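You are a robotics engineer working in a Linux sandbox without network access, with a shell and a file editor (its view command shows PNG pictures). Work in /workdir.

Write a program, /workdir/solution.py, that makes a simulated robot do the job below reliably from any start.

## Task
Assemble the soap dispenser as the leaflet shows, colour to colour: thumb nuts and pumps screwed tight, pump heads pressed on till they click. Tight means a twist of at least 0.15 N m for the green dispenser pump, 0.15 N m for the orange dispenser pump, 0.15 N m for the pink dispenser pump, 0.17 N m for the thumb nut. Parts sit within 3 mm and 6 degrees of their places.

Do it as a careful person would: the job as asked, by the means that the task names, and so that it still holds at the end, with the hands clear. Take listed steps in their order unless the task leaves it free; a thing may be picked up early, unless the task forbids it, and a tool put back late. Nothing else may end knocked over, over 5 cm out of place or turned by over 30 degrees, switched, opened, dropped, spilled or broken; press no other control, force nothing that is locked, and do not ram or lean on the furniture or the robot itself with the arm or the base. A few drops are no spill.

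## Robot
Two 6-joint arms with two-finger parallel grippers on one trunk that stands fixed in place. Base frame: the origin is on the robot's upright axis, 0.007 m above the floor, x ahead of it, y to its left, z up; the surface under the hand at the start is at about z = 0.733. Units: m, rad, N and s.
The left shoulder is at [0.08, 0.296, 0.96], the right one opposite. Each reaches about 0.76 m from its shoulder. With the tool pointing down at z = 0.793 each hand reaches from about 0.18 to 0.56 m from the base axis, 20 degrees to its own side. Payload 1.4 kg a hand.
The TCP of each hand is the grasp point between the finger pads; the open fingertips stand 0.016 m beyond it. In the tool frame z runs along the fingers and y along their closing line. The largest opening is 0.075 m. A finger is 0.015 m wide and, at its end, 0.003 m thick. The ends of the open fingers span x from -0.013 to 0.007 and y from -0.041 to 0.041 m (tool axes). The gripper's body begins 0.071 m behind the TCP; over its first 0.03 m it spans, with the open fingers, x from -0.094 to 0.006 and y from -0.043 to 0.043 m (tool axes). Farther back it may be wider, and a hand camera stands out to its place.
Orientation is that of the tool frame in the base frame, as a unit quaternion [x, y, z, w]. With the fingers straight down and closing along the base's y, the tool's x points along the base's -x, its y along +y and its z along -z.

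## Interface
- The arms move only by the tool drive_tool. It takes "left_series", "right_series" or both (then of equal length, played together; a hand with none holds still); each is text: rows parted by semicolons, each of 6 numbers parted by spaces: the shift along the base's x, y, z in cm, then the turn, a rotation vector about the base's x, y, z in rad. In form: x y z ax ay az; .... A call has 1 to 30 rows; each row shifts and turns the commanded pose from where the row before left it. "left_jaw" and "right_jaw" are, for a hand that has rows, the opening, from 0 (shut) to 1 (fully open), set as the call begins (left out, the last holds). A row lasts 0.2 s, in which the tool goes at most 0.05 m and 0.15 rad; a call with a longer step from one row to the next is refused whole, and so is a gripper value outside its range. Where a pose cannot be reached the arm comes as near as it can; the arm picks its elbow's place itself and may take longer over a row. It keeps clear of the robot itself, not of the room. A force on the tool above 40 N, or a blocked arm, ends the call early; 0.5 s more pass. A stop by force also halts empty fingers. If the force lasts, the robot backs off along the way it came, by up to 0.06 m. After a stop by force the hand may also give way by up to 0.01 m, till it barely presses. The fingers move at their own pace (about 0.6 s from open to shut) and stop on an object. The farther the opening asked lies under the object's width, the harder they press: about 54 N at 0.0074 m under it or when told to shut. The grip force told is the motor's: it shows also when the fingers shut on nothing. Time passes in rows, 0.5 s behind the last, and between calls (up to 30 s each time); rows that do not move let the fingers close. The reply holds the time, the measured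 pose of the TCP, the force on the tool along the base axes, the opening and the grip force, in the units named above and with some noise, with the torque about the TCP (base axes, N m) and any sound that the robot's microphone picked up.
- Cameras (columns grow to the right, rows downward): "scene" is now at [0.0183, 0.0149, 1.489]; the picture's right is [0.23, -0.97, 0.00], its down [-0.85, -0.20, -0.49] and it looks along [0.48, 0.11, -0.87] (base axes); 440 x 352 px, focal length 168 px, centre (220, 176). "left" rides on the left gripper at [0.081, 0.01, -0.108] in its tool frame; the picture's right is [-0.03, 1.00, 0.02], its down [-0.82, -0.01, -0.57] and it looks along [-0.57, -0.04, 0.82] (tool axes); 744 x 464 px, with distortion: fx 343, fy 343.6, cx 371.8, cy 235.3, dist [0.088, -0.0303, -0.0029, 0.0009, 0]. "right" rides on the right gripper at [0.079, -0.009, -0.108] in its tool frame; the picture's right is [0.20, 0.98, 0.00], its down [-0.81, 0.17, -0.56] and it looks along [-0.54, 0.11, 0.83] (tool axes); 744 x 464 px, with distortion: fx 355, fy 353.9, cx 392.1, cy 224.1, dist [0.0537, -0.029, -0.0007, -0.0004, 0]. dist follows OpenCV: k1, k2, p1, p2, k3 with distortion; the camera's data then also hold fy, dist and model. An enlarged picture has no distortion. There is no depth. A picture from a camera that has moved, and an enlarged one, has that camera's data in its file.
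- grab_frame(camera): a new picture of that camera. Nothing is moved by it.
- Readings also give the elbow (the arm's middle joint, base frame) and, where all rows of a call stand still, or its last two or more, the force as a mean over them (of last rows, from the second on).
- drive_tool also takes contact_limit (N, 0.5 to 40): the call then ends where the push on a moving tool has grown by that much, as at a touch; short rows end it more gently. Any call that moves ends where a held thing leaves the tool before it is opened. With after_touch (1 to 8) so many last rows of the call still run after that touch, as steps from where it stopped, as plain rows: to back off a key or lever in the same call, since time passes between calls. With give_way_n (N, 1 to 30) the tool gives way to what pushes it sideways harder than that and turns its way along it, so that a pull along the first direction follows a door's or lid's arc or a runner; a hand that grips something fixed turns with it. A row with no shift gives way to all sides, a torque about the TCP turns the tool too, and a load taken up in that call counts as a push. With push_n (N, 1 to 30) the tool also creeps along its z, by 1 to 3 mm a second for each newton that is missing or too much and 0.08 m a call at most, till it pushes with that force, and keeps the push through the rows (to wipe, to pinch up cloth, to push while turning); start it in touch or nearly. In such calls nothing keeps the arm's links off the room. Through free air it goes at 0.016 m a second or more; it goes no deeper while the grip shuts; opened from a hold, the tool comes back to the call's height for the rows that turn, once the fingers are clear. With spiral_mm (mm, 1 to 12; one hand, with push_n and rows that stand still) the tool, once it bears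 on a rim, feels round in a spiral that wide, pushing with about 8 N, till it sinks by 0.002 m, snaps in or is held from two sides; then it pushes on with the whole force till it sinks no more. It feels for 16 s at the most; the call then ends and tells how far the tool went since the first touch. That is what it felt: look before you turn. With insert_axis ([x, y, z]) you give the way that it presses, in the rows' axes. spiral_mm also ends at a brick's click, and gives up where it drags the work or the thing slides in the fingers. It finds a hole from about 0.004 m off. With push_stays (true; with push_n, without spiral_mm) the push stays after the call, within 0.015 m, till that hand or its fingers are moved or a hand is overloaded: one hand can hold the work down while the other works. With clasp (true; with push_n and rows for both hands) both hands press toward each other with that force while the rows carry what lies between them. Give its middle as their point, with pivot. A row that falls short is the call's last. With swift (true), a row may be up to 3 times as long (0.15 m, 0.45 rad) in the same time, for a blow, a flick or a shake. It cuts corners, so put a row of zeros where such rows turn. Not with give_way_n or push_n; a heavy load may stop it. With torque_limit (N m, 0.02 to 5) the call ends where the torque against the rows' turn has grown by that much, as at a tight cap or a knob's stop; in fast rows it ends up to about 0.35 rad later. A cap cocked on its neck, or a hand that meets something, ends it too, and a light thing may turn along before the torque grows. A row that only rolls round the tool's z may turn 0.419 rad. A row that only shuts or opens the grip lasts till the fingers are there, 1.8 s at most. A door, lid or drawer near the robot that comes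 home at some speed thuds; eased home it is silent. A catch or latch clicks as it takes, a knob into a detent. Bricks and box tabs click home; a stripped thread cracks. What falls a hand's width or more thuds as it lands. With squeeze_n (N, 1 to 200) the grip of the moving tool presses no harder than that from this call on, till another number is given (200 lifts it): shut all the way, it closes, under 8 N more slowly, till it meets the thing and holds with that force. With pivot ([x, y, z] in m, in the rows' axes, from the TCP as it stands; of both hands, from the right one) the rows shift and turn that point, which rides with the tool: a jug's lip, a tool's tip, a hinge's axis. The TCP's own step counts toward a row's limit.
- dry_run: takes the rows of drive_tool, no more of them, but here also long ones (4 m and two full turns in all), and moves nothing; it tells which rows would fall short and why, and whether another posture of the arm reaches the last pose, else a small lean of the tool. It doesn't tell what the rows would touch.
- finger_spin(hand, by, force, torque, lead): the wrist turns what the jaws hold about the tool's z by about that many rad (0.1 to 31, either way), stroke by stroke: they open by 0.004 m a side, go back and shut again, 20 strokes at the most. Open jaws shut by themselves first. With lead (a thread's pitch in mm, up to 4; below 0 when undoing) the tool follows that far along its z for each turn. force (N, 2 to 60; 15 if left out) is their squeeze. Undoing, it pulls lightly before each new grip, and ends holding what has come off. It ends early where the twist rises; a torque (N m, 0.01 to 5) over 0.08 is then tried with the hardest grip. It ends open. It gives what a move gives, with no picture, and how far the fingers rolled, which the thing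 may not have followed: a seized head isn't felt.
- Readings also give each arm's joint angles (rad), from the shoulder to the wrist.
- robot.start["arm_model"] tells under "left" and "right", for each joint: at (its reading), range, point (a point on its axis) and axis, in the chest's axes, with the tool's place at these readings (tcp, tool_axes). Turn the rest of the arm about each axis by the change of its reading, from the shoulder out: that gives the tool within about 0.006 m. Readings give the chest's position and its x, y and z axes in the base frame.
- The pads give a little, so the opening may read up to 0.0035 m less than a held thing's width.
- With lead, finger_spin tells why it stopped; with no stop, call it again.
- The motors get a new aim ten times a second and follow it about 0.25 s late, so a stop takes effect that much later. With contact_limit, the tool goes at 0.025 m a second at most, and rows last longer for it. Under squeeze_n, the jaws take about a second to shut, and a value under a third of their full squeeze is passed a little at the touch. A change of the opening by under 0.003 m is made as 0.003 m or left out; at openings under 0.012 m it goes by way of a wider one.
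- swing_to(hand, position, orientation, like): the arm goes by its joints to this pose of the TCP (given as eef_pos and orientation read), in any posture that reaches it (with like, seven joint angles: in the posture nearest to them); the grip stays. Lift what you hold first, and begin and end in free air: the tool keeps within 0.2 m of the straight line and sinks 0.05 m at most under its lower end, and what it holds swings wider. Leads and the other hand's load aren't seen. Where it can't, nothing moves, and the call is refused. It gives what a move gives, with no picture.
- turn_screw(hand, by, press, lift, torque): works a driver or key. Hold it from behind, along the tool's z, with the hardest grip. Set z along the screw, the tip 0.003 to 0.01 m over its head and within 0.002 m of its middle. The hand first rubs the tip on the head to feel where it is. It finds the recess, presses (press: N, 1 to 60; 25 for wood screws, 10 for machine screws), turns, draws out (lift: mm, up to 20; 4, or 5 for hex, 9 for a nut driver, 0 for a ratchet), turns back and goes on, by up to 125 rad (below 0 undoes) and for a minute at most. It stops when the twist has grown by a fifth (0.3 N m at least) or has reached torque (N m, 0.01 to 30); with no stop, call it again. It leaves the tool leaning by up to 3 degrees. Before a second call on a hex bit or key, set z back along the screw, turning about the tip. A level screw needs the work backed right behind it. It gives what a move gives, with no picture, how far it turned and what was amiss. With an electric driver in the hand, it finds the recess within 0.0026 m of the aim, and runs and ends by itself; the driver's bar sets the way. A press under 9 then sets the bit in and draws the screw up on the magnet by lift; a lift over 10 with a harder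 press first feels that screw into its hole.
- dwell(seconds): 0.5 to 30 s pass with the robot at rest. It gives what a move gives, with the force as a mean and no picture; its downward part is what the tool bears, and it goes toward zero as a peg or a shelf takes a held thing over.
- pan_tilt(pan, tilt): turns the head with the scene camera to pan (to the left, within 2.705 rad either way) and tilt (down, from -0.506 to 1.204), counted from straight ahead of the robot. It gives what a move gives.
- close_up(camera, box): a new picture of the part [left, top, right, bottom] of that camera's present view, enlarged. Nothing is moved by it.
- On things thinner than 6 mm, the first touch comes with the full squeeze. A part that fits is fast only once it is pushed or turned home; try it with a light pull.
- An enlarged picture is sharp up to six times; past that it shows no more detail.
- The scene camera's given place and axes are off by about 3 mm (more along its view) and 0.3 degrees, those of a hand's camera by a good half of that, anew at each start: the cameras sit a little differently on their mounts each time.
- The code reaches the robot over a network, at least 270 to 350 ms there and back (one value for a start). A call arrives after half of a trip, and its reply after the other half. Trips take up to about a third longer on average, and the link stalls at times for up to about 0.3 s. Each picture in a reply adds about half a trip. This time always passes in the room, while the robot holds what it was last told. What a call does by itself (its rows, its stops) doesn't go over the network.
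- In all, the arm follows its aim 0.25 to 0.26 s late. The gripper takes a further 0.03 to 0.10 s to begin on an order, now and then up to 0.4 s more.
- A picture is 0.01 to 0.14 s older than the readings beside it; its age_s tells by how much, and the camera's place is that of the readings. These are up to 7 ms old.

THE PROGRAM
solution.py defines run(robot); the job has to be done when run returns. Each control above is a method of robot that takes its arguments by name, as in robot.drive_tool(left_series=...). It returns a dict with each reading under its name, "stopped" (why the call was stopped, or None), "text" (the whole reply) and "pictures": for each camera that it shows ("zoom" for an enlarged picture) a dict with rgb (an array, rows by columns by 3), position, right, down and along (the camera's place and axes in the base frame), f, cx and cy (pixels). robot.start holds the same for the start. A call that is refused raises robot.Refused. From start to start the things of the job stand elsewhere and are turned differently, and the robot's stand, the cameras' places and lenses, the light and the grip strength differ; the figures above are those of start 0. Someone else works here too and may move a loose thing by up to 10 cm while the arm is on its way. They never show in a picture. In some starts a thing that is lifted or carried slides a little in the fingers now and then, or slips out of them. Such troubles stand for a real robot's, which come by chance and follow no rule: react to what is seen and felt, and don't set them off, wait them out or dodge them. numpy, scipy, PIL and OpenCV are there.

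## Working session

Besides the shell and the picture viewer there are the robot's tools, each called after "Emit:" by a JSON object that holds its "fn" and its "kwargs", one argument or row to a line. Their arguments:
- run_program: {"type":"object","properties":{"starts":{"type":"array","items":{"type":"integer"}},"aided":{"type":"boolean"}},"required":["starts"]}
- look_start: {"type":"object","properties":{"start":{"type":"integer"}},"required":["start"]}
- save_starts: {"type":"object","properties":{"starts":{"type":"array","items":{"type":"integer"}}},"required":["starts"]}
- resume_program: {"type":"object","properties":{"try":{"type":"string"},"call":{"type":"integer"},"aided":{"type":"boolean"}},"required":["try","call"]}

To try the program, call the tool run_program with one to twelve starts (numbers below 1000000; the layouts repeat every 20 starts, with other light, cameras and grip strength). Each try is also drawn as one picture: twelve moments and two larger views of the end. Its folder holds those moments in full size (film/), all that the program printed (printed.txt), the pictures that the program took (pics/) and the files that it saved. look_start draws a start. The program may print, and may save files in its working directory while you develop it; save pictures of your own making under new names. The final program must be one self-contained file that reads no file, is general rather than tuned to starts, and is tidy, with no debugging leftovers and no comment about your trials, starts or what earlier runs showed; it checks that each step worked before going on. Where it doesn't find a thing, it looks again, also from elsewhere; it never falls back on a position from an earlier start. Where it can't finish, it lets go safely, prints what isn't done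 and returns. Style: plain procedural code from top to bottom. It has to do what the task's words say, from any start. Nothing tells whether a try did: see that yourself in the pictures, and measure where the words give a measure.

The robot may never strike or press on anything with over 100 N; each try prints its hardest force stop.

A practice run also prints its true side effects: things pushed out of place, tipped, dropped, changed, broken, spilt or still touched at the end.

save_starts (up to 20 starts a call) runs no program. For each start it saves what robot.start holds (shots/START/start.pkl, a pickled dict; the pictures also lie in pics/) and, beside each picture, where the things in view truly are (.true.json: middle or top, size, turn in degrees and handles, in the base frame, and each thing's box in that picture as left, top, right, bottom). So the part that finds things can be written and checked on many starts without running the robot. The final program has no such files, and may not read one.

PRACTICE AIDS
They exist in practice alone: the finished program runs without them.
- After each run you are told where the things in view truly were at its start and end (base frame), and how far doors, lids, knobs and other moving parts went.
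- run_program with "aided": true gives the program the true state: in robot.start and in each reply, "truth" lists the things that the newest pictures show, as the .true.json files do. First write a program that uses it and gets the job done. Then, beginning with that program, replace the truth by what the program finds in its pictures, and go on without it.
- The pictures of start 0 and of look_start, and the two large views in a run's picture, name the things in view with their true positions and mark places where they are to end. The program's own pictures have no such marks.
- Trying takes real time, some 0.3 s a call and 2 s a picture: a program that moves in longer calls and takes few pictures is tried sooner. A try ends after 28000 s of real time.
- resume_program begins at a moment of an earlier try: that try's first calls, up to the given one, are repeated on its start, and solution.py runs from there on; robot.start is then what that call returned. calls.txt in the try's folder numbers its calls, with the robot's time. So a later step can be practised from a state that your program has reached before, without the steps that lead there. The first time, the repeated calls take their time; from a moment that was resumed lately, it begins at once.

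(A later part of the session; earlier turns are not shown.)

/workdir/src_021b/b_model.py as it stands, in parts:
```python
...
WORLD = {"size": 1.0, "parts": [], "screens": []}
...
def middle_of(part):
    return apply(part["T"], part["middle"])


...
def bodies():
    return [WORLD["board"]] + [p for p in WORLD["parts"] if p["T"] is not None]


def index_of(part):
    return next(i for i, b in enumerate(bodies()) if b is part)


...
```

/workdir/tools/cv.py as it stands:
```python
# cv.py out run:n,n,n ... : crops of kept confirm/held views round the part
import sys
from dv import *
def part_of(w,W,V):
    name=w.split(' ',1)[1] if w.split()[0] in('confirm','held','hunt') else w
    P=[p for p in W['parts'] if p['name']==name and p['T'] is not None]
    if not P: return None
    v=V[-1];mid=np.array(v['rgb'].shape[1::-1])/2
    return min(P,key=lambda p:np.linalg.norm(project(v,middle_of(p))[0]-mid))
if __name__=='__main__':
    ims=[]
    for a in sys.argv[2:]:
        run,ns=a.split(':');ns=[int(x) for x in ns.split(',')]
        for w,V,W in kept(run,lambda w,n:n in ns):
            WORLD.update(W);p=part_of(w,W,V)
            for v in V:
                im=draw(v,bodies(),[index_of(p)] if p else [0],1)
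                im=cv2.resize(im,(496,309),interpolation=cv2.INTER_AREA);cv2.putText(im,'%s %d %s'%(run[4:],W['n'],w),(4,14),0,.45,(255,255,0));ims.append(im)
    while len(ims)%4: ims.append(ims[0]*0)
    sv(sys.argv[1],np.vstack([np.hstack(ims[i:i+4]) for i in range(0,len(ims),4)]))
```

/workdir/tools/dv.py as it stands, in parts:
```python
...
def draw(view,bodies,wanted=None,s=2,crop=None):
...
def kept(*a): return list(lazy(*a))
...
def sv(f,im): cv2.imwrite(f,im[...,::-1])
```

Emit:
{"fn": "run_program", "kwargs": {
  "starts": [303,304,306,308,309,310,315,317],
  "aided": true
}}

```text
start 303: the program ran to its end; ended at 1720 s after 1030 calls; force stops 0; side effects: none; picture: runs/022_start303/film.png
truly, at the start (base frame, m): green dispenser bottle middle [0.278, 0.14, 0.807], turned -50.0 degrees; orange dispenser bottle middle [0.358, 0.333, 0.807], turned 39.0 degrees; pink dispenser bottle middle [0.332, 0.091, 0.807], turned 24.0 degrees; lock bar middle [0.447, 0.052, 0.773], turned 123.0 degrees; green dispenser pump middle [0.625, -0.069, 0.807], turned -103.0 degrees; green pump head middle [0.424, 0.284, 0.768], turned -106.0 degrees; orange dispenser pump middle [0.684, -0.016, 0.807], turned -15.0 degrees; orange pump head middle [0.425, -0.061, 0.768], turned 70.0 degrees; pink dispenser pump middle [0.565, -0.123, 0.807], turned 137.0 degrees; pink pump head middle [0.498, 0.249, 0.768], turned 116.0 degrees; thumb nut middle [0.642, 0.091, 0.765], turned 41.0 degrees; dispenser holder middle [0.519, 0.131, 0.808], turned -48.0 degrees; yellow t-shirt middle [0.352, 0.564, 0.772], its own corners (two of the hem, then the upper outer ends) [[0.293, 0.536, 0.746], [0.372, 0.49, 0.746], [0.413, 0.49, 0.745], [0.264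, 0.596, 0.745]], the middle of its top edge [0.44, 0.615, 0.746], 20% lying open; dispenser board middle [0.478, 0.094, 0.778], turned -48.0 degrees; dispenser leaflet middle [0.766, 0.262, 0.877], turned -37.0 degrees
truly, at the end (base frame, m): green dispenser bottle middle [0.474, 0.18, 0.811], turned -50.0 degrees; orange dispenser bottle middle [0.518, 0.131, 0.811], turned -50.0 degrees; pink dispenser bottle middle [0.562, 0.082, 0.811], turned 130.0 degrees; lock bar middle [0.52, 0.131, 0.845], turned 132.0 degrees; green pump head middle [0.468, 0.175, 0.882], turned -48.0 degrees; orange dispenser pump middle [0.518, 0.131, 0.844], turned -2.0 degrees; orange pump head middle [0.512, 0.125, 0.882], turned -48.0 degrees; pink dispenser pump middle [0.562, 0.082, 0.844], turned 122.0 degrees; pink pump head middle [0.556, 0.076, 0.883], turned -50.0 degrees; thumb nut middle [0.598, 0.042, 0.857], turned 5.0 degrees; yellow t-shirt middle [0.352, 0.564, 0.772], its own corners (two of the hem, then the upper outer ends) [[0.293, 0.535, 0.746], [0.372, 0.49, 0.746], [0.413, 0.49, 0.745], [0.264, 0.596, 0.745]], the middle of its top edge [0.44, 0.615, 0.746], 20% lying open
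truly, parts that move: lock of locker twenty-six turns from 0 (shut) to 90 (open) degrees: 48.9 at the start, 48.9 to 48.9 on the way, 48.9 at the end
Trouble with the pink head: it isn't where it was expected
The dispenser is assembled.

start 304: the program ran to its end; ended at 1880 s after 1119 calls; force stops 0; side effects: none; picture: runs/022_start304/film.png
truly, at the start (base frame, m): green dispenser bottle middle [0.304, 0.094, 0.809], turned -36.0 degrees; orange dispenser bottle middle [0.512, 0.27, 0.766], turned -42.0 degrees; pink dispenser bottle middle [0.328, -0.02, 0.809], turned 151.0 degrees; lock bar middle [0.504, -0.055, 0.776], turned 136.0 degrees; green dispenser pump middle [0.631, -0.231, 0.808], turned -102.0 degrees; green pump head middle [0.413, -0.093, 0.77], turned -125.0 degrees; orange dispenser pump middle [0.685, -0.175, 0.808], turned 67.0 degrees; orange pump head middle [0.373, 0.077, 0.77], turned -64.0 degrees; pink dispenser pump middle [0.739, -0.119, 0.808], turned -65.0 degrees; pink pump head middle [0.355, 0.141, 0.77], turned 154.0 degrees; thumb nut middle [0.379, -0.05, 0.768], turned 82.0 degrees; thumb nut middle [0.549, -0.228, 0.768], turned -125.0 degrees; yellow t-shirt middle [0.371, 0.433, 0.775], its own corners (two of the hem, then the upper outer ends) [[0.315, 0.401, 0.749], [0.397, 0.361, 0.749], [0.438, 0.363, 0.749], [0.282, 0.459, 0.749]], the middle of its top edge [0.456, 0.49, 0.749], 20% lying open; dispenser holder middle [0.568, 0.012, 0.81], turned -44.0 degrees; dispenser board middle [0.531, -0.027, 0.78], turned -44.0 degrees
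truly, at the end (base frame, m): green dispenser bottle middle [0.521, 0.057, 0.813], turned 135.0 degrees; orange dispenser bottle middle [0.567, 0.012, 0.813], turned -46.0 degrees; pink dispenser bottle middle [0.613, -0.032, 0.813], turned 134.0 degrees; lock bar middle [0.568, 0.012, 0.846], turned 136.0 degrees; green dispenser pump middle [0.521, 0.057, 0.845], turned 5.0 degrees; green pump head middle [0.516, 0.051, 0.883], turned -43.0 degrees; orange dispenser pump middle [0.567, 0.012, 0.845], turned -171.0 degrees; orange pump head middle [0.562, 0.006, 0.882], turned -44.0 degrees; pink dispenser pump middle [0.613, -0.032, 0.845], turned 59.0 degrees; pink pump head middle [0.607, -0.038, 0.882], turned -46.0 degrees; thumb nut middle [0.483, 0.093, 0.857], turned 150.0 degrees; thumb nut middle [0.652, -0.069, 0.857], turned -92.0 degrees; yellow t-shirt middle [0.371, 0.433, 0.775], its own corners (two of the hem, then the upper outer ends) [[0.315, 0.401, 0.749], [0.397, 0.361, 0.749], [0.438, 0.363, 0.749], [0.282, 0.459, 0.749]], the middle of its top edge [0.456, 0.49, 0.749], 20% lying open; key of locker twenty-six middle [0.13, 0.54, 0.789], turned -44.0 degrees; lock of locker twenty-six middle [0.142, 0.552, 0.789], turned to 8.9 degrees (shut 0.0, open 90.0)
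truly, parts that move: lock of locker twenty-six turns from 0 (shut) to 90 (open) degrees: 8.9 at the start, 8.9 to 8.9 on the way, 8.9 at the end
The dispenser is assembled.

start 306: the program ran to its end; ended at 2197 s after 1042 calls; force stops 0; side effects: none; picture: runs/022_start306/film.png
truly, at the start (base frame, m): green dispenser bottle middle [0.206, 0.145, 0.804], turned -3.0 degrees; orange dispenser bottle middle [0.52, 0.186, 0.804], turned -103.0 degrees; pink dispenser bottle middle [0.61, 0.075, 0.804], turned 145.0 degrees; lock bar middle [0.429, 0.025, 0.769], turned 138.0 degrees; green dispenser pump middle [0.601, -0.117, 0.803], turned 21.0 degrees; green pump head middle [0.569, 0.143, 0.764], turned 86.0 degrees; orange dispenser pump middle [0.54, -0.172, 0.803], turned 85.0 degrees; orange pump head middle [0.282, 0.105, 0.764], turned 62.0 degrees; pink dispenser pump middle [0.662, -0.063, 0.803], turned -23.0 degrees; pink pump head middle [0.422, 0.268, 0.764], turned -170.0 degrees; thumb nut middle [0.335, -0.07, 0.751], turned 135.0 degrees; thumb nut middle [0.538, -0.102, 0.761], turned -125.0 degrees; dispenser holder middle [0.493, 0.088, 0.805], turned -48.0 degrees; yellow t-shirt middle [0.327, 0.521, 0.767], its own corners (two of the hem, then the upper outer ends) [[0.268, 0.492, 0.741], [0.347, 0.446, 0.741], [0.388, 0.446, 0.741], [0.239, 0.553, 0.741]], the middle of its top edge [0.415, 0.572, 0.741], 20% lying open; dispenser board middle [0.452, 0.05, 0.774], turned -48.0 degrees; dispenser leaflet middle [0.702, 0.24, 0.872], turned -48.0 degrees
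truly, at the end (base frame, m): green dispenser bottle middle [0.448, 0.139, 0.808], turned -49.0 degrees; orange dispenser bottle middle [0.493, 0.088, 0.808], turned -48.0 degrees; pink dispenser bottle middle [0.538, 0.038, 0.808], turned 132.0 degrees; lock bar middle [0.494, 0.087, 0.843], turned 131.0 degrees; green dispenser pump middle [0.601, -0.117, 0.803], turned 21.0 degrees; green pump head middle [0.569, 0.143, 0.764], turned 86.0 degrees; orange dispenser pump middle [0.54, -0.172, 0.803], turned 84.0 degrees; orange pump head middle [0.282, 0.105, 0.764], turned 62.0 degrees; pink dispenser pump middle [0.662, -0.063, 0.803], turned -23.0 degrees; pink pump head middle [0.389, 0.308, 0.764], turned -169.0 degrees; thumb nut middle [0.335, -0.07, 0.751], turned 135.0 degrees; thumb nut middle [0.412, 0.18, 0.855], turned 95.0 degrees; yellow t-shirt middle [0.327, 0.521, 0.768], its own corners (two of the hem, then the upper outer ends) [[0.268, 0.492, 0.741], [0.347, 0.446, 0.741], [0.388, 0.446, 0.741], [0.239, 0.553, 0.741]], the middle of its top edge [0.415, 0.572, 0.741], 20% lying open
truly, parts that move: lock of locker twenty-six turns from 0 (shut) to 90 (open) degrees: 54.7 at the start, 54.7 to 54.7 on the way, 54.7 at the end
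Trouble with the nut: it isn't to be found
Trouble with the nut: it isn't to be found
Trouble with the nut: it isn't to be found
Trouble with the nut: it isn't where it was expected
Trouble with the nut: it isn't to be found
Trouble with the nut: it isn't to be found
Trouble with the nut: it isn't to be found
Trouble with the nut: it isn't to be found
Trouble with the nut: it isn't to be found
Stopped: not every nut could be fitted
Not done: green pump, orange pump, pink pump, green head, orange head, pink head, nut

start 308: the program ran to its end; ended at 1683 s after 968 calls; force stops 0; side effects: none; picture: runs/022_start308/film.png
truly, at the start (base frame, m): green dispenser bottle middle [0.259, 0.181, 0.81], turned -36.0 degrees; orange dispenser bottle middle [0.369, 0.277, 0.81], turned 22.0 degrees; pink dispenser bottle middle [0.322, 0.403, 0.766], turned 138.0 degrees; lock bar middle [0.445, 0.041, 0.776], turned 134.0 degrees; green dispenser pump middle [0.572, -0.145, 0.81], turned -178.0 degrees; green pump head middle [0.398, -0.052, 0.771], turned -63.0 degrees; orange dispenser pump middle [0.678, -0.024, 0.81], turned 3.0 degrees; orange pump head middle [0.249, 0.066, 0.771], turned -70.0 degrees; pink dispenser pump middle [0.625, -0.085, 0.81], turned 82.0 degrees; pink pump head middle [0.482, 0.225, 0.771], turned -118.0 degrees; thumb nut middle [0.546, -0.199, 0.768], turned -66.0 degrees; thumb nut middle [0.671, 0.05, 0.768], turned 179.0 degrees; dispenser holder middle [0.495, 0.103, 0.811], turned -41.0 degrees; dispenser leaflet middle [0.586, 0.347, 0.88], turned -41.0 degrees; dispenser board middle [0.458, 0.061, 0.781], turned -41.0 degrees; yellow t-shirt middle [0.277, 0.513, 0.775], its own corners (two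 of the hem, then the upper outer ends) [[0.222, 0.478, 0.749], [0.306, 0.441, 0.749], [0.348, 0.448, 0.748], [0.186, 0.534, 0.748]], the middle of its top edge [0.358, 0.574, 0.749], 20% lying open
truly, at the end (base frame, m): green dispenser bottle middle [0.445, 0.147, 0.815], turned -44.0 degrees; orange dispenser bottle middle [0.495, 0.103, 0.815], turned -44.0 degrees; pink dispenser bottle middle [0.545, 0.058, 0.815], turned 137.0 degrees; lock bar middle [0.496, 0.103, 0.849], turned 139.0 degrees; green dispenser pump middle [0.445, 0.147, 0.848], turned -87.0 degrees; green pump head middle [0.439, 0.141, 0.886], turned -42.0 degrees; orange dispenser pump middle [0.495, 0.103, 0.848], turned 109.0 degrees; orange pump head middle [0.489, 0.096, 0.886], turned -41.0 degrees; pink dispenser pump middle [0.545, 0.058, 0.848], turned 175.0 degrees; pink pump head middle [0.539, 0.052, 0.886], turned -42.0 degrees; thumb nut middle [0.585, 0.023, 0.861], turned 72.0 degrees; thumb nut middle [0.404, 0.183, 0.861], turned 30.0 degrees; yellow t-shirt middle [0.277, 0.513, 0.775], its own corners (two of the hem, then the upper outer ends) [[0.222, 0.478, 0.749], [0.306, 0.447, 0.748], [0.348, 0.448, 0.748], [0.186, 0.534, 0.748]], the middle of its top edge [0.359, 0.574, 0.749], 20% lying open
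truly, parts that move: lock of locker twenty-six turns from 0 (shut) to 90 (open) degrees: 40.7 at the start, 40.7 to 40.7 on the way, 40.7 at the end
The dispenser is assembled.

start 309: the program ran to its end; ended at 1137 s after 595 calls; force stops 0; side effects: none; picture: runs/022_start309/film.png
truly, at the start (base frame, m): green dispenser bottle middle [0.279, 0.178, 0.796], turned 179.0 degrees; orange dispenser bottle middle [0.657, 0.151, 0.796], turned 86.0 degrees; pink dispenser bottle middle [0.296, 0.254, 0.796], turned -37.0 degrees; lock bar middle [0.473, 0.058, 0.763], turned 141.0 degrees; green dispenser pump middle [0.688, -0.065, 0.796], turned -114.0 degrees; green pump head middle [0.527, 0.223, 0.757], turned -152.0 degrees; orange dispenser pump middle [0.638, -0.127, 0.796], turned 139.0 degrees; orange pump head middle [0.278, 0.125, 0.757], turned -146.0 degrees; pink dispenser pump middle [0.738, -0.003, 0.796], turned -34.0 degrees; pink pump head middle [0.332, 0.052, 0.757], turned 18.0 degrees; thumb nut middle [0.511, -0.065, 0.755], turned 135.0 degrees; thumb nut middle [0.718, 0.041, 0.755], turned -21.0 degrees; dispenser holder middle [0.553, 0.115, 0.797], turned -39.0 degrees; dispenser board middle [0.518, 0.072, 0.767], turned -39.0 degrees; yellow t-shirt middle [0.319, 0.517, 0.762], its own corners (two of the hem, then the upper outer ends) [[0.266, 0.479, 0.735], [0.352, 0.446, 0.735], [0.392, 0.453, 0.735], [0.228, 0.534, 0.735]], the middle of its top edge [0.398, 0.581, 0.735], 20% lying open; dispenser leaflet middle [0.658, 0.384, 0.866], turned -47.0 degrees
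truly, at the end (base frame, m): green dispenser bottle middle [0.501, 0.156, 0.8], turned -39.0 degrees; orange dispenser bottle middle [0.552, 0.115, 0.8], turned 141.0 degrees; pink dispenser bottle middle [0.603, 0.075, 0.8], turned -38.0 degrees; lock bar middle [0.553, 0.116, 0.834], turned 141.0 degrees; green dispenser pump middle [0.688, -0.065, 0.796], turned -114.0 degrees; green pump head middle [0.527, 0.223, 0.757], turned -152.0 degrees; orange dispenser pump middle [0.638, -0.127, 0.796], turned 139.0 degrees; orange pump head middle [0.278, 0.125, 0.757], turned -146.0 degrees; pink dispenser pump middle [0.738, -0.003, 0.796], turned -34.0 degrees; pink pump head middle [0.332, 0.052, 0.757], turned 18.0 degrees; thumb nut middle [0.46, 0.191, 0.846], turned 9.0 degrees; thumb nut middle [0.711, 0.033, 0.755], turned -23.0 degrees; yellow t-shirt middle [0.319, 0.517, 0.762], its own corners (two of the hem, then the upper outer ends) [[0.266, 0.479, 0.735], [0.352, 0.446, 0.735], [0.392, 0.453, 0.735], [0.228, 0.534, 0.735]], the middle of its top edge [0.398, 0.581, 0.735], 20% lying open; key of locker twenty-six middle [0.069, 0.601, 0.775], turned -42.0 degrees; lock of locker twenty-six middle [0.081, 0.615, 0.775], turned to 61.0 degrees (shut 0.0, open 90.0)
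truly, parts that move: lock of locker twenty-six turns from 0 (shut) to 90 (open) degrees: 61 at the start, 61 to 61 on the way, 61 at the end
Trouble with the nut: the fingers didn't close on it as they should
Trouble with the nut: it isn't to be found
Trouble with the nut: the hand doesn't get round it
Trouble with the nut: no hand gets at it
Trouble with the nut: no hand gets at it
Trouble with the nut: no hand gets at it
Trouble with the nut: no hand gets at it
Trouble with the nut: no hand gets at it
Trouble with the nut: no hand gets at it
Trouble with the nut: no hand gets at it
Trouble with the nut: no hand gets at it
Trouble with the nut: no hand gets at it
Stopped: not every nut could be fitted
Not done: green pump, orange pump, pink pump, green head, orange head, pink head, nut

start 310: the program ran to its end; ended at 1886 s after 1070 calls; force stops 0; side effects: none; picture: runs/022_start310/film.png
truly, at the start (base frame, m): green dispenser bottle middle [0.218, 0.043, 0.804], turned -146.0 degrees; orange dispenser bottle middle [0.283, 0.213, 0.804], turned -114.0 degrees; pink dispenser bottle middle [0.352, 0.22, 0.804], turned 34.0 degrees; lock bar middle [0.396, -0.046, 0.772], turned 131.0 degrees; green dispenser pump middle [0.621, -0.128, 0.804], turned -160.0 degrees; green pump head middle [0.533, 0.039, 0.766], turned -22.0 degrees; orange dispenser pump middle [0.564, -0.179, 0.804], turned -57.0 degrees; orange pump head middle [0.191, 0.119, 0.766], turned -117.0 degrees; pink dispenser pump middle [0.506, -0.229, 0.804], turned 145.0 degrees; pink pump head middle [0.477, 0.104, 0.766], turned 152.0 degrees; thumb nut middle [0.384, -0.209, 0.757], turned -179.0 degrees; thumb nut middle [0.589, -0.083, 0.764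], turned 71.0 degrees; dispenser board middle [0.425, -0.02, 0.776], turned -49.0 degrees; dispenser holder middle [0.465, 0.014, 0.805], turned -49.0 degrees; dispenser leaflet middle [0.608, 0.198, 0.877], turned -51.0 degrees; yellow t-shirt middle [0.305, 0.451, 0.772], its own corners (two of the hem, then the upper outer ends) [[0.245, 0.423, 0.746], [0.324, 0.376, 0.746], [0.365, 0.376, 0.745], [0.217, 0.484, 0.745]], the middle of its top edge [0.393, 0.501, 0.746], 20% lying open
truly, at the end (base frame, m): green dispenser bottle middle [0.423, 0.062, 0.808], turned 129.0 degrees; orange dispenser bottle middle [0.464, 0.014, 0.808], turned -51.0 degrees; pink dispenser bottle middle [0.505, -0.033, 0.808], turned -51.0 degrees; lock bar middle [0.463, 0.015, 0.84], turned 131.0 degrees; green dispenser pump middle [0.423, 0.062, 0.84], turned -49.0 degrees; green pump head middle [0.416, 0.056, 0.876], turned -49.0 degrees; orange dispenser pump middle [0.464, 0.014, 0.84], turned -52.0 degrees; orange pump head middle [0.458, 0.009, 0.876], turned -49.0 degrees; pink dispenser pump middle [0.505, -0.033, 0.84], turned 119.0 degrees; pink pump head middle [0.499, -0.038, 0.876], turned -48.0 degrees; thumb nut middle [0.54, -0.072, 0.852], turned 26.0 degrees; thumb nut middle [0.388, 0.101, 0.852], turned 105.0 degrees; yellow t-shirt middle [0.305, 0.451, 0.772], its own corners (two of the hem, then the upper outer ends) [[0.245, 0.423, 0.746], [0.324, 0.376, 0.746], [0.365, 0.376, 0.745], [0.217, 0.484, 0.745]], the middle of its top edge [0.393, 0.501, 0.746], 20% lying open
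truly, parts that move: lock of locker twenty-six turns from 0 (shut) to 90 (open) degrees: 53.5 at the start, 53.5 to 53.5 on the way, 53.5 at the end
The dispenser is assembled.

start 315: the program ran to its end; ended at 3008 s after 1528 calls; force stops 4, the hardest at 49 N; side effects: sd holder tipped; picture: runs/022_start315/film.png
truly, at the start (base frame, m): green dispenser bottle middle [0.38, 0.264, 0.8], turned 14.0 degrees; orange dispenser bottle middle [0.372, 0.379, 0.8], turned 63.0 degrees; pink dispenser bottle middle [0.476, 0.325, 0.8], turned -165.0 degrees; lock bar middle [0.461, 0.101, 0.767], turned -47.0 degrees; green dispenser pump middle [0.635, -0.03, 0.799], turned 25.0 degrees; green pump head middle [0.604, 0.201, 0.762], turned 69.0 degrees; orange dispenser pump middle [0.577, -0.083, 0.799], turned -79.0 degrees; orange pump head middle [0.263, 0.228, 0.762], turned 20.0 degrees; pink dispenser pump middle [0.692, 0.022, 0.799], turned 8.0 degrees; pink pump head middle [0.275, 0.159, 0.762], turned -100.0 degrees; thumb nut middle [0.454, -0.067, 0.752], turned 154.0 degrees; thumb nut middle [0.652, 0.109, 0.759], turned 88.0 degrees; dispenser holder middle [0.529, 0.163, 0.801], turned -47.0 degrees; dispenser board middle [0.49, 0.127, 0.771], turned -47.0 degrees; yellow t-shirt middle [0.358, 0.596, 0.767], its own corners (two of the hem, then the upper outer ends) [[0.299, 0.566, 0.74], [0.379, 0.521, 0.74], [0.42, 0.522, 0.74], [0.27, 0.626, 0.74]], the middle of its top edge [0.445, 0.648, 0.74], 20% lying open
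truly, at the end (base frame, m): green dispenser bottle middle [0.331, 0.153, 0.78], turned -10.0 degrees; orange dispenser bottle middle [0.395, 0.141, 0.779], turned 170.0 degrees; pink dispenser bottle middle [0.457, 0.129, 0.778], turned -10.0 degrees; lock bar middle [0.387, 0.109, 0.771], turned -11.0 degrees; green pump head middle [0.322, 0.084, 0.76], turned -19.0 degrees; orange dispenser pump middle [0.389, 0.109, 0.772], turned 179.0 degrees; orange pump head middle [0.39, 0.072, 0.764], turned -78.0 degrees; pink dispenser pump middle [0.451, 0.098, 0.771], turned 91.0 degrees; pink pump head middle [0.195, 0.062, 0.056], turned -37.0 degrees; thumb nut middle [0.501, 0.076, 0.768], turned -6.0 degrees; thumb nut middle [0.271, 0.119, 0.772], turned -39.0 degrees; yellow t-shirt middle [0.358, 0.596, 0.767], its own corners (two of the hem, then the upper outer ends) [[0.299, 0.566, 0.74], [0.379, 0.521, 0.74], [0.42, 0.522, 0.74], [0.27, 0.626, 0.74]], the middle of its top edge [0.445, 0.648, 0.74], 20% lying open; dispenser holder middle [0.395, 0.143, 0.78], turned -11.0 degrees
truly, parts that move: lock of locker twenty-six turns from 0 (shut) to 90 (open) degrees: 46.9 at the start, 46.9 to 46.9 on the way, 46.9 at the end
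Trouble with the orange head: stopped in row 2 (left hand): the force on the tool passed its limit at 40 N (the readings are from after the stop); the commanded pose is now the measured one
Standing back: stopped in row 6 (left hand): the force on the tool passed its limit at 43 N (the readings are from after the stop); the commanded pose is now the measured one
Standing back: stopped in row 6 (left hand): the force on the tool passed its limit at 42 N (the readings are from after the stop); the commanded pose is now the measured one
Trouble with the pink head: it isn't where it was expected
Trouble with the pink head: it isn't where it was expected
Trouble with the orange head: it isn't where it was expected
Trouble with the pink head: stopped in row 7 (left hand): the force on the tool passed its limit at 49 N (the readings are from after the stop); the commanded pose is now the measured one
Trouble with the orange head: it isn't where it was expected
Trouble with the pink head: it isn't where it was expected
Trouble with the orange head: it isn't where it was expected
Trouble with the pink head: it isn't where it was expected
Trouble with the pink head: it isn't where it was expected
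Trouble with the orange head: it isn't where it was expected
Trouble with the orange head: it isn't where it was expected
Trouble with the pink head: it isn't where it was expected
Trouble with the pink head: it isn't where it was expected
Trouble with the orange head: it isn't where it was expected
Trouble with the orange head: it isn't where it was expected
Trouble with the pink head: it isn't where it was expected
Trouble with the pink head: it isn't where it was expected
Trouble with the orange head: it isn't where it was expected
Stopped: not every head could be fitted
Not done: orange head, pink head

start 317: the program ran to its end; ended at 1971 s after 1116 calls; force stops 0; side effects: none; picture: runs/022_start317/film.png
truly, at the start (base frame, m): green dispenser bottle middle [0.442, 0.282, 0.802], turned 58.0 degrees; orange dispenser bottle middle [0.228, 0.239, 0.802], turned -175.0 degrees; pink dispenser bottle middle [0.212, 0.152, 0.802], turned 153.0 degrees; lock bar middle [0.426, 0.071, 0.769], turned 128.0 degrees; green dispenser pump middle [0.66, -0.011, 0.801], turned -1.0 degrees; green pump head middle [0.587, 0.129, 0.764], turned -73.0 degrees; orange dispenser pump middle [0.607, -0.067, 0.801], turned -170.0 degrees; orange pump head middle [0.248, 0.296, 0.751], turned -97.0 degrees; pink dispenser pump middle [0.555, -0.122, 0.801], turned 17.0 degrees; pink pump head middle [0.525, 0.246, 0.75], turned 161.0 degrees; thumb nut middle [0.418, -0.052, 0.761], turned -124.0 degrees; thumb nut middle [0.523, -0.086, 0.761], turned 30.0 degrees; dispenser holder middle [0.491, 0.117, 0.803], turned -44.0 degrees; dispenser board middle [0.455, 0.079, 0.773], turned -44.0 degrees; yellow t-shirt middle [0.292, 0.537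, 0.769], its own corners (two of the hem, then the upper outer ends) [[0.236, 0.504, 0.743], [0.319, 0.465, 0.743], [0.359, 0.468, 0.742], [0.203, 0.562, 0.742]], the middle of its top edge [0.376, 0.595, 0.743], 20% lying open; dispenser leaflet middle [0.64, 0.324, 0.874], turned -42.0 degrees
truly, at the end (base frame, m): green dispenser bottle middle [0.445, 0.16, 0.805], turned -45.0 degrees; orange dispenser bottle middle [0.491, 0.117, 0.805], turned 135.0 degrees; pink dispenser bottle middle [0.537, 0.073, 0.805], turned 135.0 degrees; lock bar middle [0.489, 0.116, 0.838], turned 136.0 degrees; green dispenser pump middle [0.445, 0.16, 0.837], turned 10.0 degrees; green pump head middle [0.44, 0.154, 0.874], turned -42.0 degrees; orange dispenser pump middle [0.491, 0.117, 0.837], turned -124.0 degrees; orange pump head middle [0.486, 0.11, 0.874], turned -38.0 degrees; pink dispenser pump middle [0.537, 0.073, 0.837], turned 48.0 degrees; pink pump head middle [0.531, 0.067, 0.874], turned -44.0 degrees; thumb nut middle [0.408, 0.196, 0.849], turned 47.0 degrees; thumb nut middle [0.574, 0.037, 0.849], turned -158.0 degrees; yellow t-shirt middle [0.292, 0.537, 0.769], its own corners (two of the hem, then the upper outer ends) [[0.236, 0.504, 0.743], [0.319, 0.465, 0.743], [0.359, 0.468, 0.742], [0.203, 0.562, 0.742]], the middle of its top edge [0.376, 0.595, 0.743], 20% lying open
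truly, parts that move: lock of locker twenty-six turns from 0 (shut) to 90 (open) degrees: 74.9 at the start, 74.9 to 74.9 on the way, 74.9 at the end
Trouble with the green head: it isn't where it was expected
The dispenser is assembled.
```

```bash
cd /workdir
grep -n TROUBLE runs/022_start315/trace.txt | head -3 | cut -c1-100; cat tools/tr.sh
```

```text
671:1010 1624/2788 TROUBLE orange head stopped in row 2 (left hand): the force on the tool passed it
675:1017 1646/2873 TROUBLE standing back stopped in row 6 (left hand): the force on the tool passed 
678:1021 1656/2911 TROUBLE standing back stopped in row 6 (left hand): the force on the tool passed 
#!/bin/bash
# tr.sh run from to pattern
awk -v a=$2 -v b=$3 '$1>=a && $1<=b' /workdir/runs/$1/trace.txt | grep -E "^[0-9]+ [0-9/]+ ($4)" | sed -E 's/ n=[0-9]+//; s/ c=0.00//; s/\[ /[/g; s/ \]/]/g; s/-0\. /0 /g; s/([0-9])\. /\1 /g; s/ yaw / y/g; s/ tilt / t/g; s/^([0-9]+) [0-9/]+/\1/' | cut -c1-${5:-170}
```

```bash
cd /workdir; tools/tr.sh 022_start315 960 1030 'do|TROUBLE|peck|engaged|watch|held|press|SAID|seen|below|over' 190
```

```text
967 seen green head f=0.66 s=0.26 c=0.54 [-0.1 -0.3 -0.4][0.4 -0.3 0.1] at [-64.3 -8.5 120.5] y0 t0.5 TRUE [-64 -7.8 120.5] y0 t0
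973 do orange head left True lean -20 [0 -8.2 121.] y0 t0.0
977 seen orange head f=0.70 s=0.31 c=1.17 [-0.2 0 -0.][0 0 0.1] at [-225.3 -150.1 10.3] y67 t0.0 TRUE [-226.2 -148.4 10.9] y67 t0
980 seen orange head f=0.72 s=0.26 c=1.07 [-0.2 -0.1 -0.][0 0 0.6] at [-225.5 -150 10.3] y67 t0.0 TRUE [-226.2 -148.4 10.9] y67 t0
987 held orange head f=0.75 s=0.31 [-0.1 0 -0.1][-0.2 0.2 0.5] at [-225.7 -149.8 45.9] y67 t0.1 TRUE [-226.2 -148.4 45.4] y67 t0
987 held orange head f=0.63 s=0.28 [-0.2 0 0.2][1.7 0.3 -4.7] at [-225.4 -149.1 45.5] y72 t0.0 TRUE [-226.2 -148.4 45.4] y67 t0
991 watch right 4.89 0.62 0.04 0.31 0.37 0.03
994 held orange head f=0.72 s=0.32 [-0.1 0 0.1][-0.1 -0.2 0.5] at [-0.5 -7 149.7] y-0 t0.5 TRUE [-0.4 -7.7 150.2] y0 t1
994 held orange head f=0.71 s=0.32 [-0.1 0 0.1][-0.1 -0.2 0.5] at [-0.5 -7 149.7] y-0 t0.5 TRUE [-0.4 -7.7 150.2] y0 t1
994 over 0.39 5.58
998 held orange head f=0.66 s=0.35 [0.3 0.1 -0.3][0.3 0.2 -1.1] at [-0.3 -9.2 138.3] y1 t0.1 TRUE [-1.1 -9.8 138.3] y0 t0
998 held orange head f=0.68 s=0.35 [0.3 0.1 -0.3][1 0.2 -3.2] at [0 -9.2 138.3] y3 t0.1 TRUE [-1.1 -9.8 138.3] y0 t0
998 below orange pump f=0.62 s=0.25 [0.2 -0.1 0.][0 0 0.] at [0.3 -0.3 84.6] y0 t0.0 TRUE [0 0 84.] y138 t0
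999 peck 0 [0 0.] [-1.3 -0.2 8.3][0.4 0.2 0.3] F [-0.7 0.7 1.2] [0.03 -0.01 0.03] dq [-3 27 4 8 -40 0.] open 20.1 grip 50.1
1002 held orange head f=0.69 s=0.31 [0.1 0 -0.1][0.7 0.1 -1.9] at [-0.4 -8.5 129.9] y2 t0.5 TRUE [-0.4 -9.1 130.4] y0 t1
1002 held orange head f=0.70 s=0.32 [0.1 0 -0.1][0.8 0.1 -2.2] at [-0.3 -8.5 129.9] y3 t0.5 TRUE [-0.4 -9.1 130.4] y0 t1
1002 below orange pump f=0.62 s=0.26 [0.1 0 0.][0 0 0.] at [0.4 -0.3 84.6] y0 t0.0 TRUE [-0.7 -0.7 84.] y138 t0
1002 engaged? [-1.1 0.1 9.][0.5 0.1 2.2]
1003 press 6 [-0.5 0.1 9.3][0.6 0.1 2.3] F [2.4 1.1 6.5] [-0.07 0.08 0.] dq [2 33 20 13 -58 -1.] open 20.1 grip 50.2
1004 press 9 [-0.7 -0.5 5.5][0.4 0.2 2.2] F [-2.6 0.7 6.3] [0.03 -0.07 -0.02] dq [0 46 23 26 -80 -3.] open 20.1 grip 50.1
1005 press 12 [0.2 -0.1 4.8][0.5 0.2 2.2] F [2.4 1 11.2] [-0.13 0.09 0.02] dq [3 58 36 32 -110 -3.] open 20.1 grip 50.3
1006 press 15 [-0.4 -0.3 2.7][0.5 0.2 2.3] F [0.1 1.6 14.2] [-0.09 0.01 -0.03] dq [1 77 36 45 -137 -2.] open 20.1 grip 49.9
1007 press 18 [-0.3 -0.2 2.7][0.6 0.1 2.3] F [2 2 13.6] [0.01 0.13 0.03] dq [-1 94 44 53 -165 -4.] open 20.1 grip 50.3
1008 SAID heard: snap | stopped in row 2 (left hand): the force on the tool passed its limit at 40 N (the readings are from after the stop); the commanded pose is now the measured one
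1010 TROUBLE orange head stopped in row 2 (left hand): the force on the tool passed its limit at 40 N (the readings are from after the stop); the commanded pose is now the measured one
1014 SAID heard: thud
1015 SAID stopped in row 6 (left hand): the force on the tool passed its limit at 43 N (the readings are from after the stop); the commanded pose is now the measured one
1017 TROUBLE standing back stopped in row 6 (left hand): the force on the tool passed its limit at 43 N (the readings are from after the stop); the commanded pose is now the measured one
1019 SAID stopped in row 6 (left hand): the force on the tool passed its limit at 42 N (the readings are from after the stop); the commanded pose is now the measured one
1021 TROUBLE standing back stopped in row 6 (left hand): the force on the tool passed its limit at 42 N (the readings are from after the stop); the commanded pose is now the measured one
```

View /workdir/runs/022_start315/film.png

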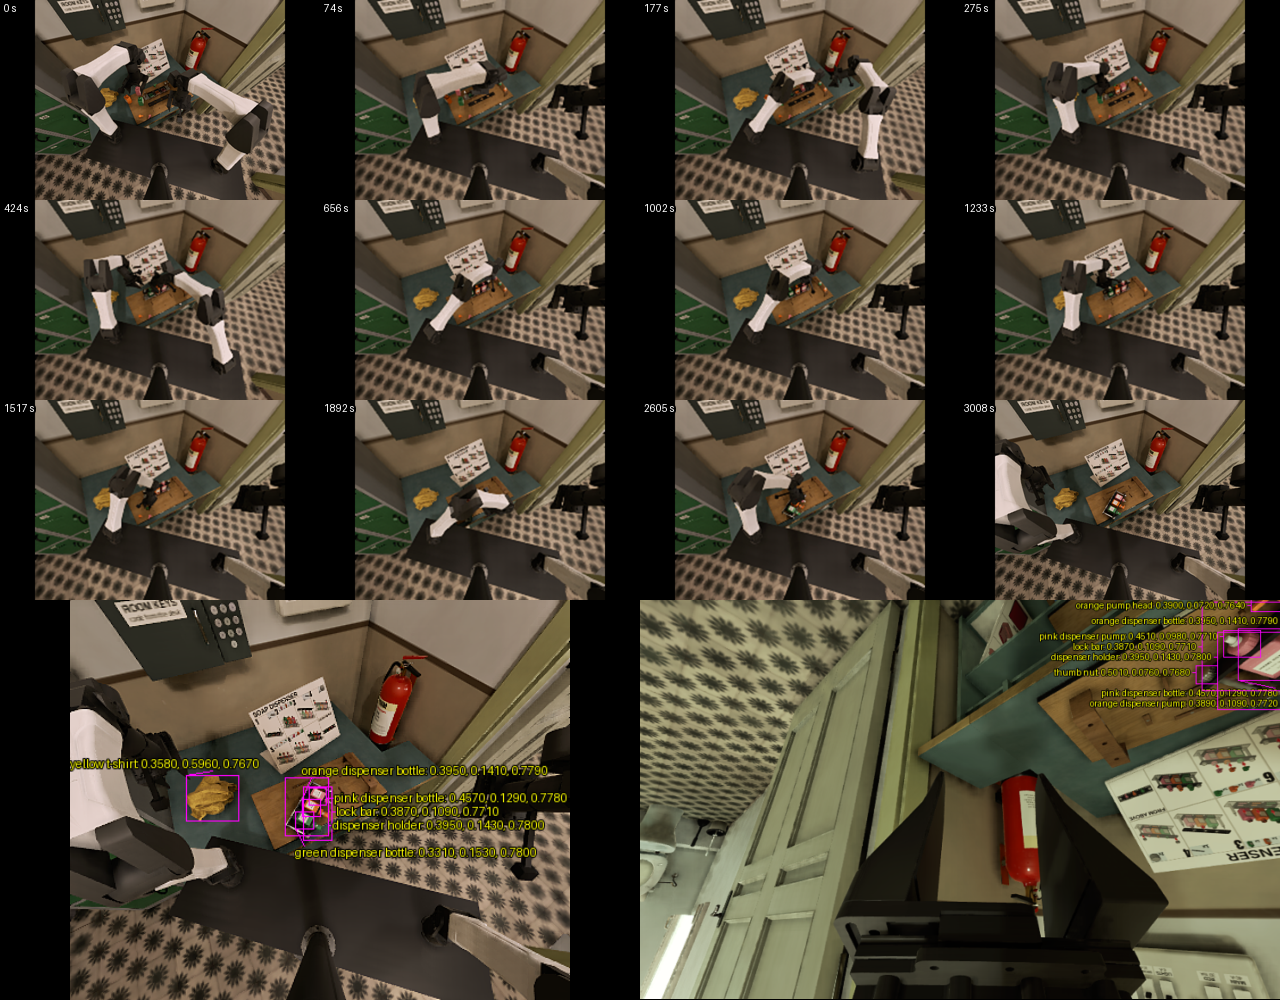

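```bash
cd /workdir; for s in 303 304 308 310 315 317; do echo -n "$s: "; grep -E '^[0-9]+ [0-9/]+ (press|SAID heard)' runs/022_start$s/trace.txt | grep -A1 snap | grep press | sed -E 's/.*press ([0-9]+) (\[[^]]*\]).* F (\[[^]]*\]).*/\1 \2 F\3;/' | tr '\n' ' '; echo; done; tools/tr.sh 022_start317 900 1200 'do|TROUBLE|peck|engaged|watch|held|SAID|seen|over' 170 | grep -A24 'do orange head .* True'
```

```text
303: 18 [-1.5 0.1 -1.6] F[-3.7 0.9 14.7]; 24 [-1.9 -2.6 -2.3] F[ 3.5 2.9 16.3]; 21 [-2.4 0.5 -1.5] F[-1.5 -3.3 16.5]; 
304: 21 [-0.2 -0.4 0. ] F[-1.1 0.8 17.7]; 18 [-0.3 -1.3 -0.1] F[-0.2 2.8 15.6]; 18 [-1.2 -0.7 -0.2] F[ 2.2 1. 12.4]; 
308: 18 [-0.9 -1.2 -2. ] F[-3.4 0.4 11.9]; 21 [-0.4 -2.1 -1.3] F[ 1.9 1.4 15.1]; 21 [-2.3 -0.2 -2.3] F[-1.1 -2.7 13.7]; 
310: 21 [-0.8 -1.7 -0.3] F[-0.5 1.1 16.7]; 21 [-1.1 -0.6 -0.7] F[ 1.7 -0.2 14.2]; 21 [-1.5 -0.6 -0.8] F[ 2.9 -0. 14.5]; 
315: 27 [-1.7 -3.2 -3.6] F[ 3.4 2.9 21.1]; 
317: 21 [ 0.8 -0.9 0.1] F[ 2.7 1.6 16.6]; 21 [-0.3 -1.6 -0.5] F[-0.2 0.9 16.1]; 21 [-1. -0.1 -0.6] F[ 2.3 1.1 16.2]; 
959 do orange head left True lean -20 [0 -8.2 120.4] y0 t0.0
963 seen orange head f=0.81 s=0.43 c=1.15 [0.1 0 -0.1][0 0 -0.6] at [-207.4 6.7 10.1] y15 t0.0 TRUE [-206.3 5 10.] y15 t0
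966 seen orange head f=0.77 s=0.28 c=1.09 [0 0.1 -0.2][0 0 -0.8] at [-207.5 6.8 9.8] y14 t0.0 TRUE [-206.3 5 10.] y15 t0
971 held orange head f=0.61 s=0.25 [-0.2 0.2 -0.1][-1.1 -0.2 3.4] at [-208.2 7 45.1] y11 t0.1 TRUE [-207  5.7 45.] y16 t0
971 held orange head f=0.68 s=0.28 [-0.6 0.2 0.5][-1.2 0 3.7] at [-208.2 6.8 44.4] y11 t0.0 TRUE [-207  5.7 45.] y16 t0
976 watch right 5.12 0.67 0.02 0.31 0.37 0.03
979 held orange head f=0.57 s=0.26 [-0.2 -0.1 0.3][-0.2 0 0.9] at [-0.8 -8 147.5] y-1 t0.3 TRUE [-0.1 -8.5 146.9] y5 t0
979 held orange head f=0.61 s=0.27 [-0.2 -0.1 0.4][1.7 0.1 -4.4] at [0 -8 147.5] y5 t0.3 TRUE [-0.1 -8.5 146.9] y5 t0
979 over 0.38 5.63
983 held orange head f=0.65 s=0.32 [-0.2 0.1 0.3][-0.1 0 -0.2] at [1 -7.7 138.7] y0 t0.6 TRUE [2 -7.8 138.9] y5 t1
983 held orange head f=0.66 s=0.32 [-0.2 0.1 0.3][-0.1 0 -0.2] at [1 -7.7 138.7] y0 t0.6 TRUE [2 -7.8 138.9] y5 t1
984 peck 0 [0 0.] [-0.5 -1.5 9.4][-0.3 -0.1 0.1] F [-3.2 -0.8 2.] [0.09 -0.11 0.02] dq [-4 26 11 -2 -24 -2.] open 20.0 grip 53.4
987 held orange head f=0.71 s=0.28 [0 0 0.1][0.2 0 -0.4] at [-0.2 -9.4 129.9] y1 t0.3 TRUE [0.5 -9.2 129.9] y5 t0
987 held orange head f=0.72 s=0.29 [-0.1 0 0.1][0.2 0 -0.4] at [-0.2 -9.4 129.9] y1 t0.4 TRUE [0.5 -9.2 129.9] y5 t0
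987 engaged? [-0.3 -1.3 9.5][-0.3 -0.1 0.5]
993 SAID heard: snap
1001 seen orange head f=0.69 s=0.29 c=0.44 [-0.1 0.1 -0.4][-0.4 0.1 5.5] at [0.7 -7.9 120.1] y5 t0.4 TRUE [1.3 -8.5 119.9] y6 t1
1007 do pink head left False lean -90 [-218 15.3 8.7] y-0 t90.0
1011 seen pink head f=0.64 s=0.27 c=0.89 [-0.2 -0.2 0.2][0 0 -0.1] at [-25.9 -120.1 8.6] y180 t90.0 TRUE [-24.7 -119.7 8.] y176 t89
1014 seen pink head f=0.64 s=0.28 c=0.75 [0.1 0.3 0.2][0 0 -0.] at [-25.9 -119.8 8.8] y180 t90.0 TRUE [-24.7 -119.7 8.] y176 t89
1020 held pink head f=0.39 s=0.14 [0.1 0.1 0.1][-0.5 0.6 0.1] at [-26.9 -119.4 41.6] y178 t89.4 TRUE [-26.1 -119.7 41.] y176 t89
1020 held pink head f=0.39 s=0.15 [0 0.1 0.4][-0.8 0.8 0.1] at [-26.9 -119.5 41.4] y177 t89.1 TRUE [-26.1 -119.7 41.] y176 t89
1025 held pink head f=0.70 s=0.35 [0.1 0.1 0.][0.4 0.3 -0.2] at [-217.8 15.1 42.1] y-0 t89.8 TRUE [-216.8 13 42.] y-2 t89
1025 held pink head f=0.71 s=0.35 [0.1 0.1 0.][0.5 0.2 -0.2] at [-217.8 15.1 42.1] y-0 t89.8 TRUE [-216.8 13 42.] y-2 t89
1025 over 0.96 3.61
```

```bash
cd /workdir/tools; sed -n '/^def part_shape/,/^def board_shape/p' ../src/b_model.py; cat > q_.py <<'E'
from cv import *
ims=[]
for run,ns in (('022_start317',(966,971,983,1001)),('022_start315',(998,))):
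  for w,V,W in kept(run,lambda w,n:n in ns):
    WORLD.update(W);p=part_of(w,W,V)
    for v in V:
        if v['f']<400: continue
        im=draw(v,bodies(),[index_of(p)],1,(middle_of(p),480));cv2.putText(im,'%s %d %s'%(run[4:],W['n'],w),(4,14),0,.45,(255,255,0));ims.append(im)
while len(ims)%4: ims.append(ims[0]*0)
sv('/tmp/a.png',np.vstack([np.hstack(ims[i:i+4]) for i in range(0,len(ims),4)]))
E
python3 q_.py
```

```text
def part_shape(kind, paint):
    """A part's solids; z runs up from its seat and its front faces -y."""
    if kind == "bottle":
        return solids([box(paint, span(0, 23), span(0, 19), (0, 79.8), 4.1), rod(paint, 0, 0, (79.8, 99.7), 10.05, 0.7),
                       box(WHITE, span(0, 17.1), (-19.3, -19), (27.7, 61.4)),
                       box(WHITE, span(0, 17.1), (19, 19.3), (27.7, 61.4)), rod(paint, 0, 0, (5, 99.7), 6.8, kind=HOLE)])
    if kind == "bar":
        return solids([box(BLACK, span(0, 135), span(0, 17), (0, 7.9))]
                      + [rod(BLACK, i * POCKET_PITCH, 0, (0, 7.9), 11.6, kind=HOLE) for i in (-1, 0, 1)]
                      + [rod(BLACK, x, 0, (0, 7.9), 4, kind=HOLE) for x in (-POST_X, POST_X)])
    if kind == "nut":
        return solids([rod(CHROME, 0, 0, (0, 13.6), 11.9, 0.9), rod(BLACK, 0, 0, (0, 11), 3.6, kind=HOLE),
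                       rod(CHROME, 0, 0, (13.6, 14.9), 9.3, kind=DOME), rod(CHROME, 0, 0, (14.9, 16.2), 7, kind=DOME)])
    if kind == "pump":
        return solids([rod(paint, 0, 0, (0, 15.1), 15, 0.7), rod(WHITE, 0, 0, (-43.7, 0), 2.6),
                       rod(WHITE, 0, 0, (15.1, 22.3), 6.5), rod(WHITE, 0, 0, (22.3, 33.8), 4, 0.5)])
    return solids([rod(paint, 0, 0, (0, 18.8), 11), rod(paint, 0, 0, (20.6, 21), 9),
                   box(paint, span(0, 4), (-28, -6), (12.9, 19.7), 1.8), rod(paint, 0, 0, (0, 12), 5.2, kind=HOLE)])


def new_part(kind, paint):
    shape = part_shape(kind, paint)
    solid = shape[shape[:, 0] != HOLE]
    outline = np.concatenate([contour(solid, np.full(3, side), 0.002)[0] for side in (1.0, -1.0)])
    return {"kind": kind, "paint": paint, "name": (COLOURS.get(paint, "") + " " + kind).strip(), "shape": shape,
            "outline": outline, "middle": shape[0, 2:5], "radius": np.linalg.norm(outline - shape[0, 2:5], axis=1).max(),
            "T": None, "last": None, "ruled_out": [], "turned": 0, "sure": False, "landmark": False, "fitted": False, "done": False}


def middle_of(part):
    return apply(part["T"], part["middle"])


def resting_poses(part):
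    """The ways in which a part can lie on a level top with its middle over the origin, the upright one first."""
    side, flipped = rot([np.pi / 2, 0, 0]), rot([np.pi, 0, 0])
    attitudes = {"bottle": [np.eye(3), side, side @ rot(UP * np.pi / 2)], "bar": [np.eye(3), side],
                 "nut": [np.eye(3), side, flipped], "pump": [side],
                 "head": [np.eye(3), side @ rot(UP * 1.3), side @ rot(UP * -1.3), flipped]}[part["kind"]]
    return [pose(-np.r_[(R @ part["middle"])[:2], (part["outline"] @ R[2]).min()], R) for R in attitudes]


def board_shape(order):
```

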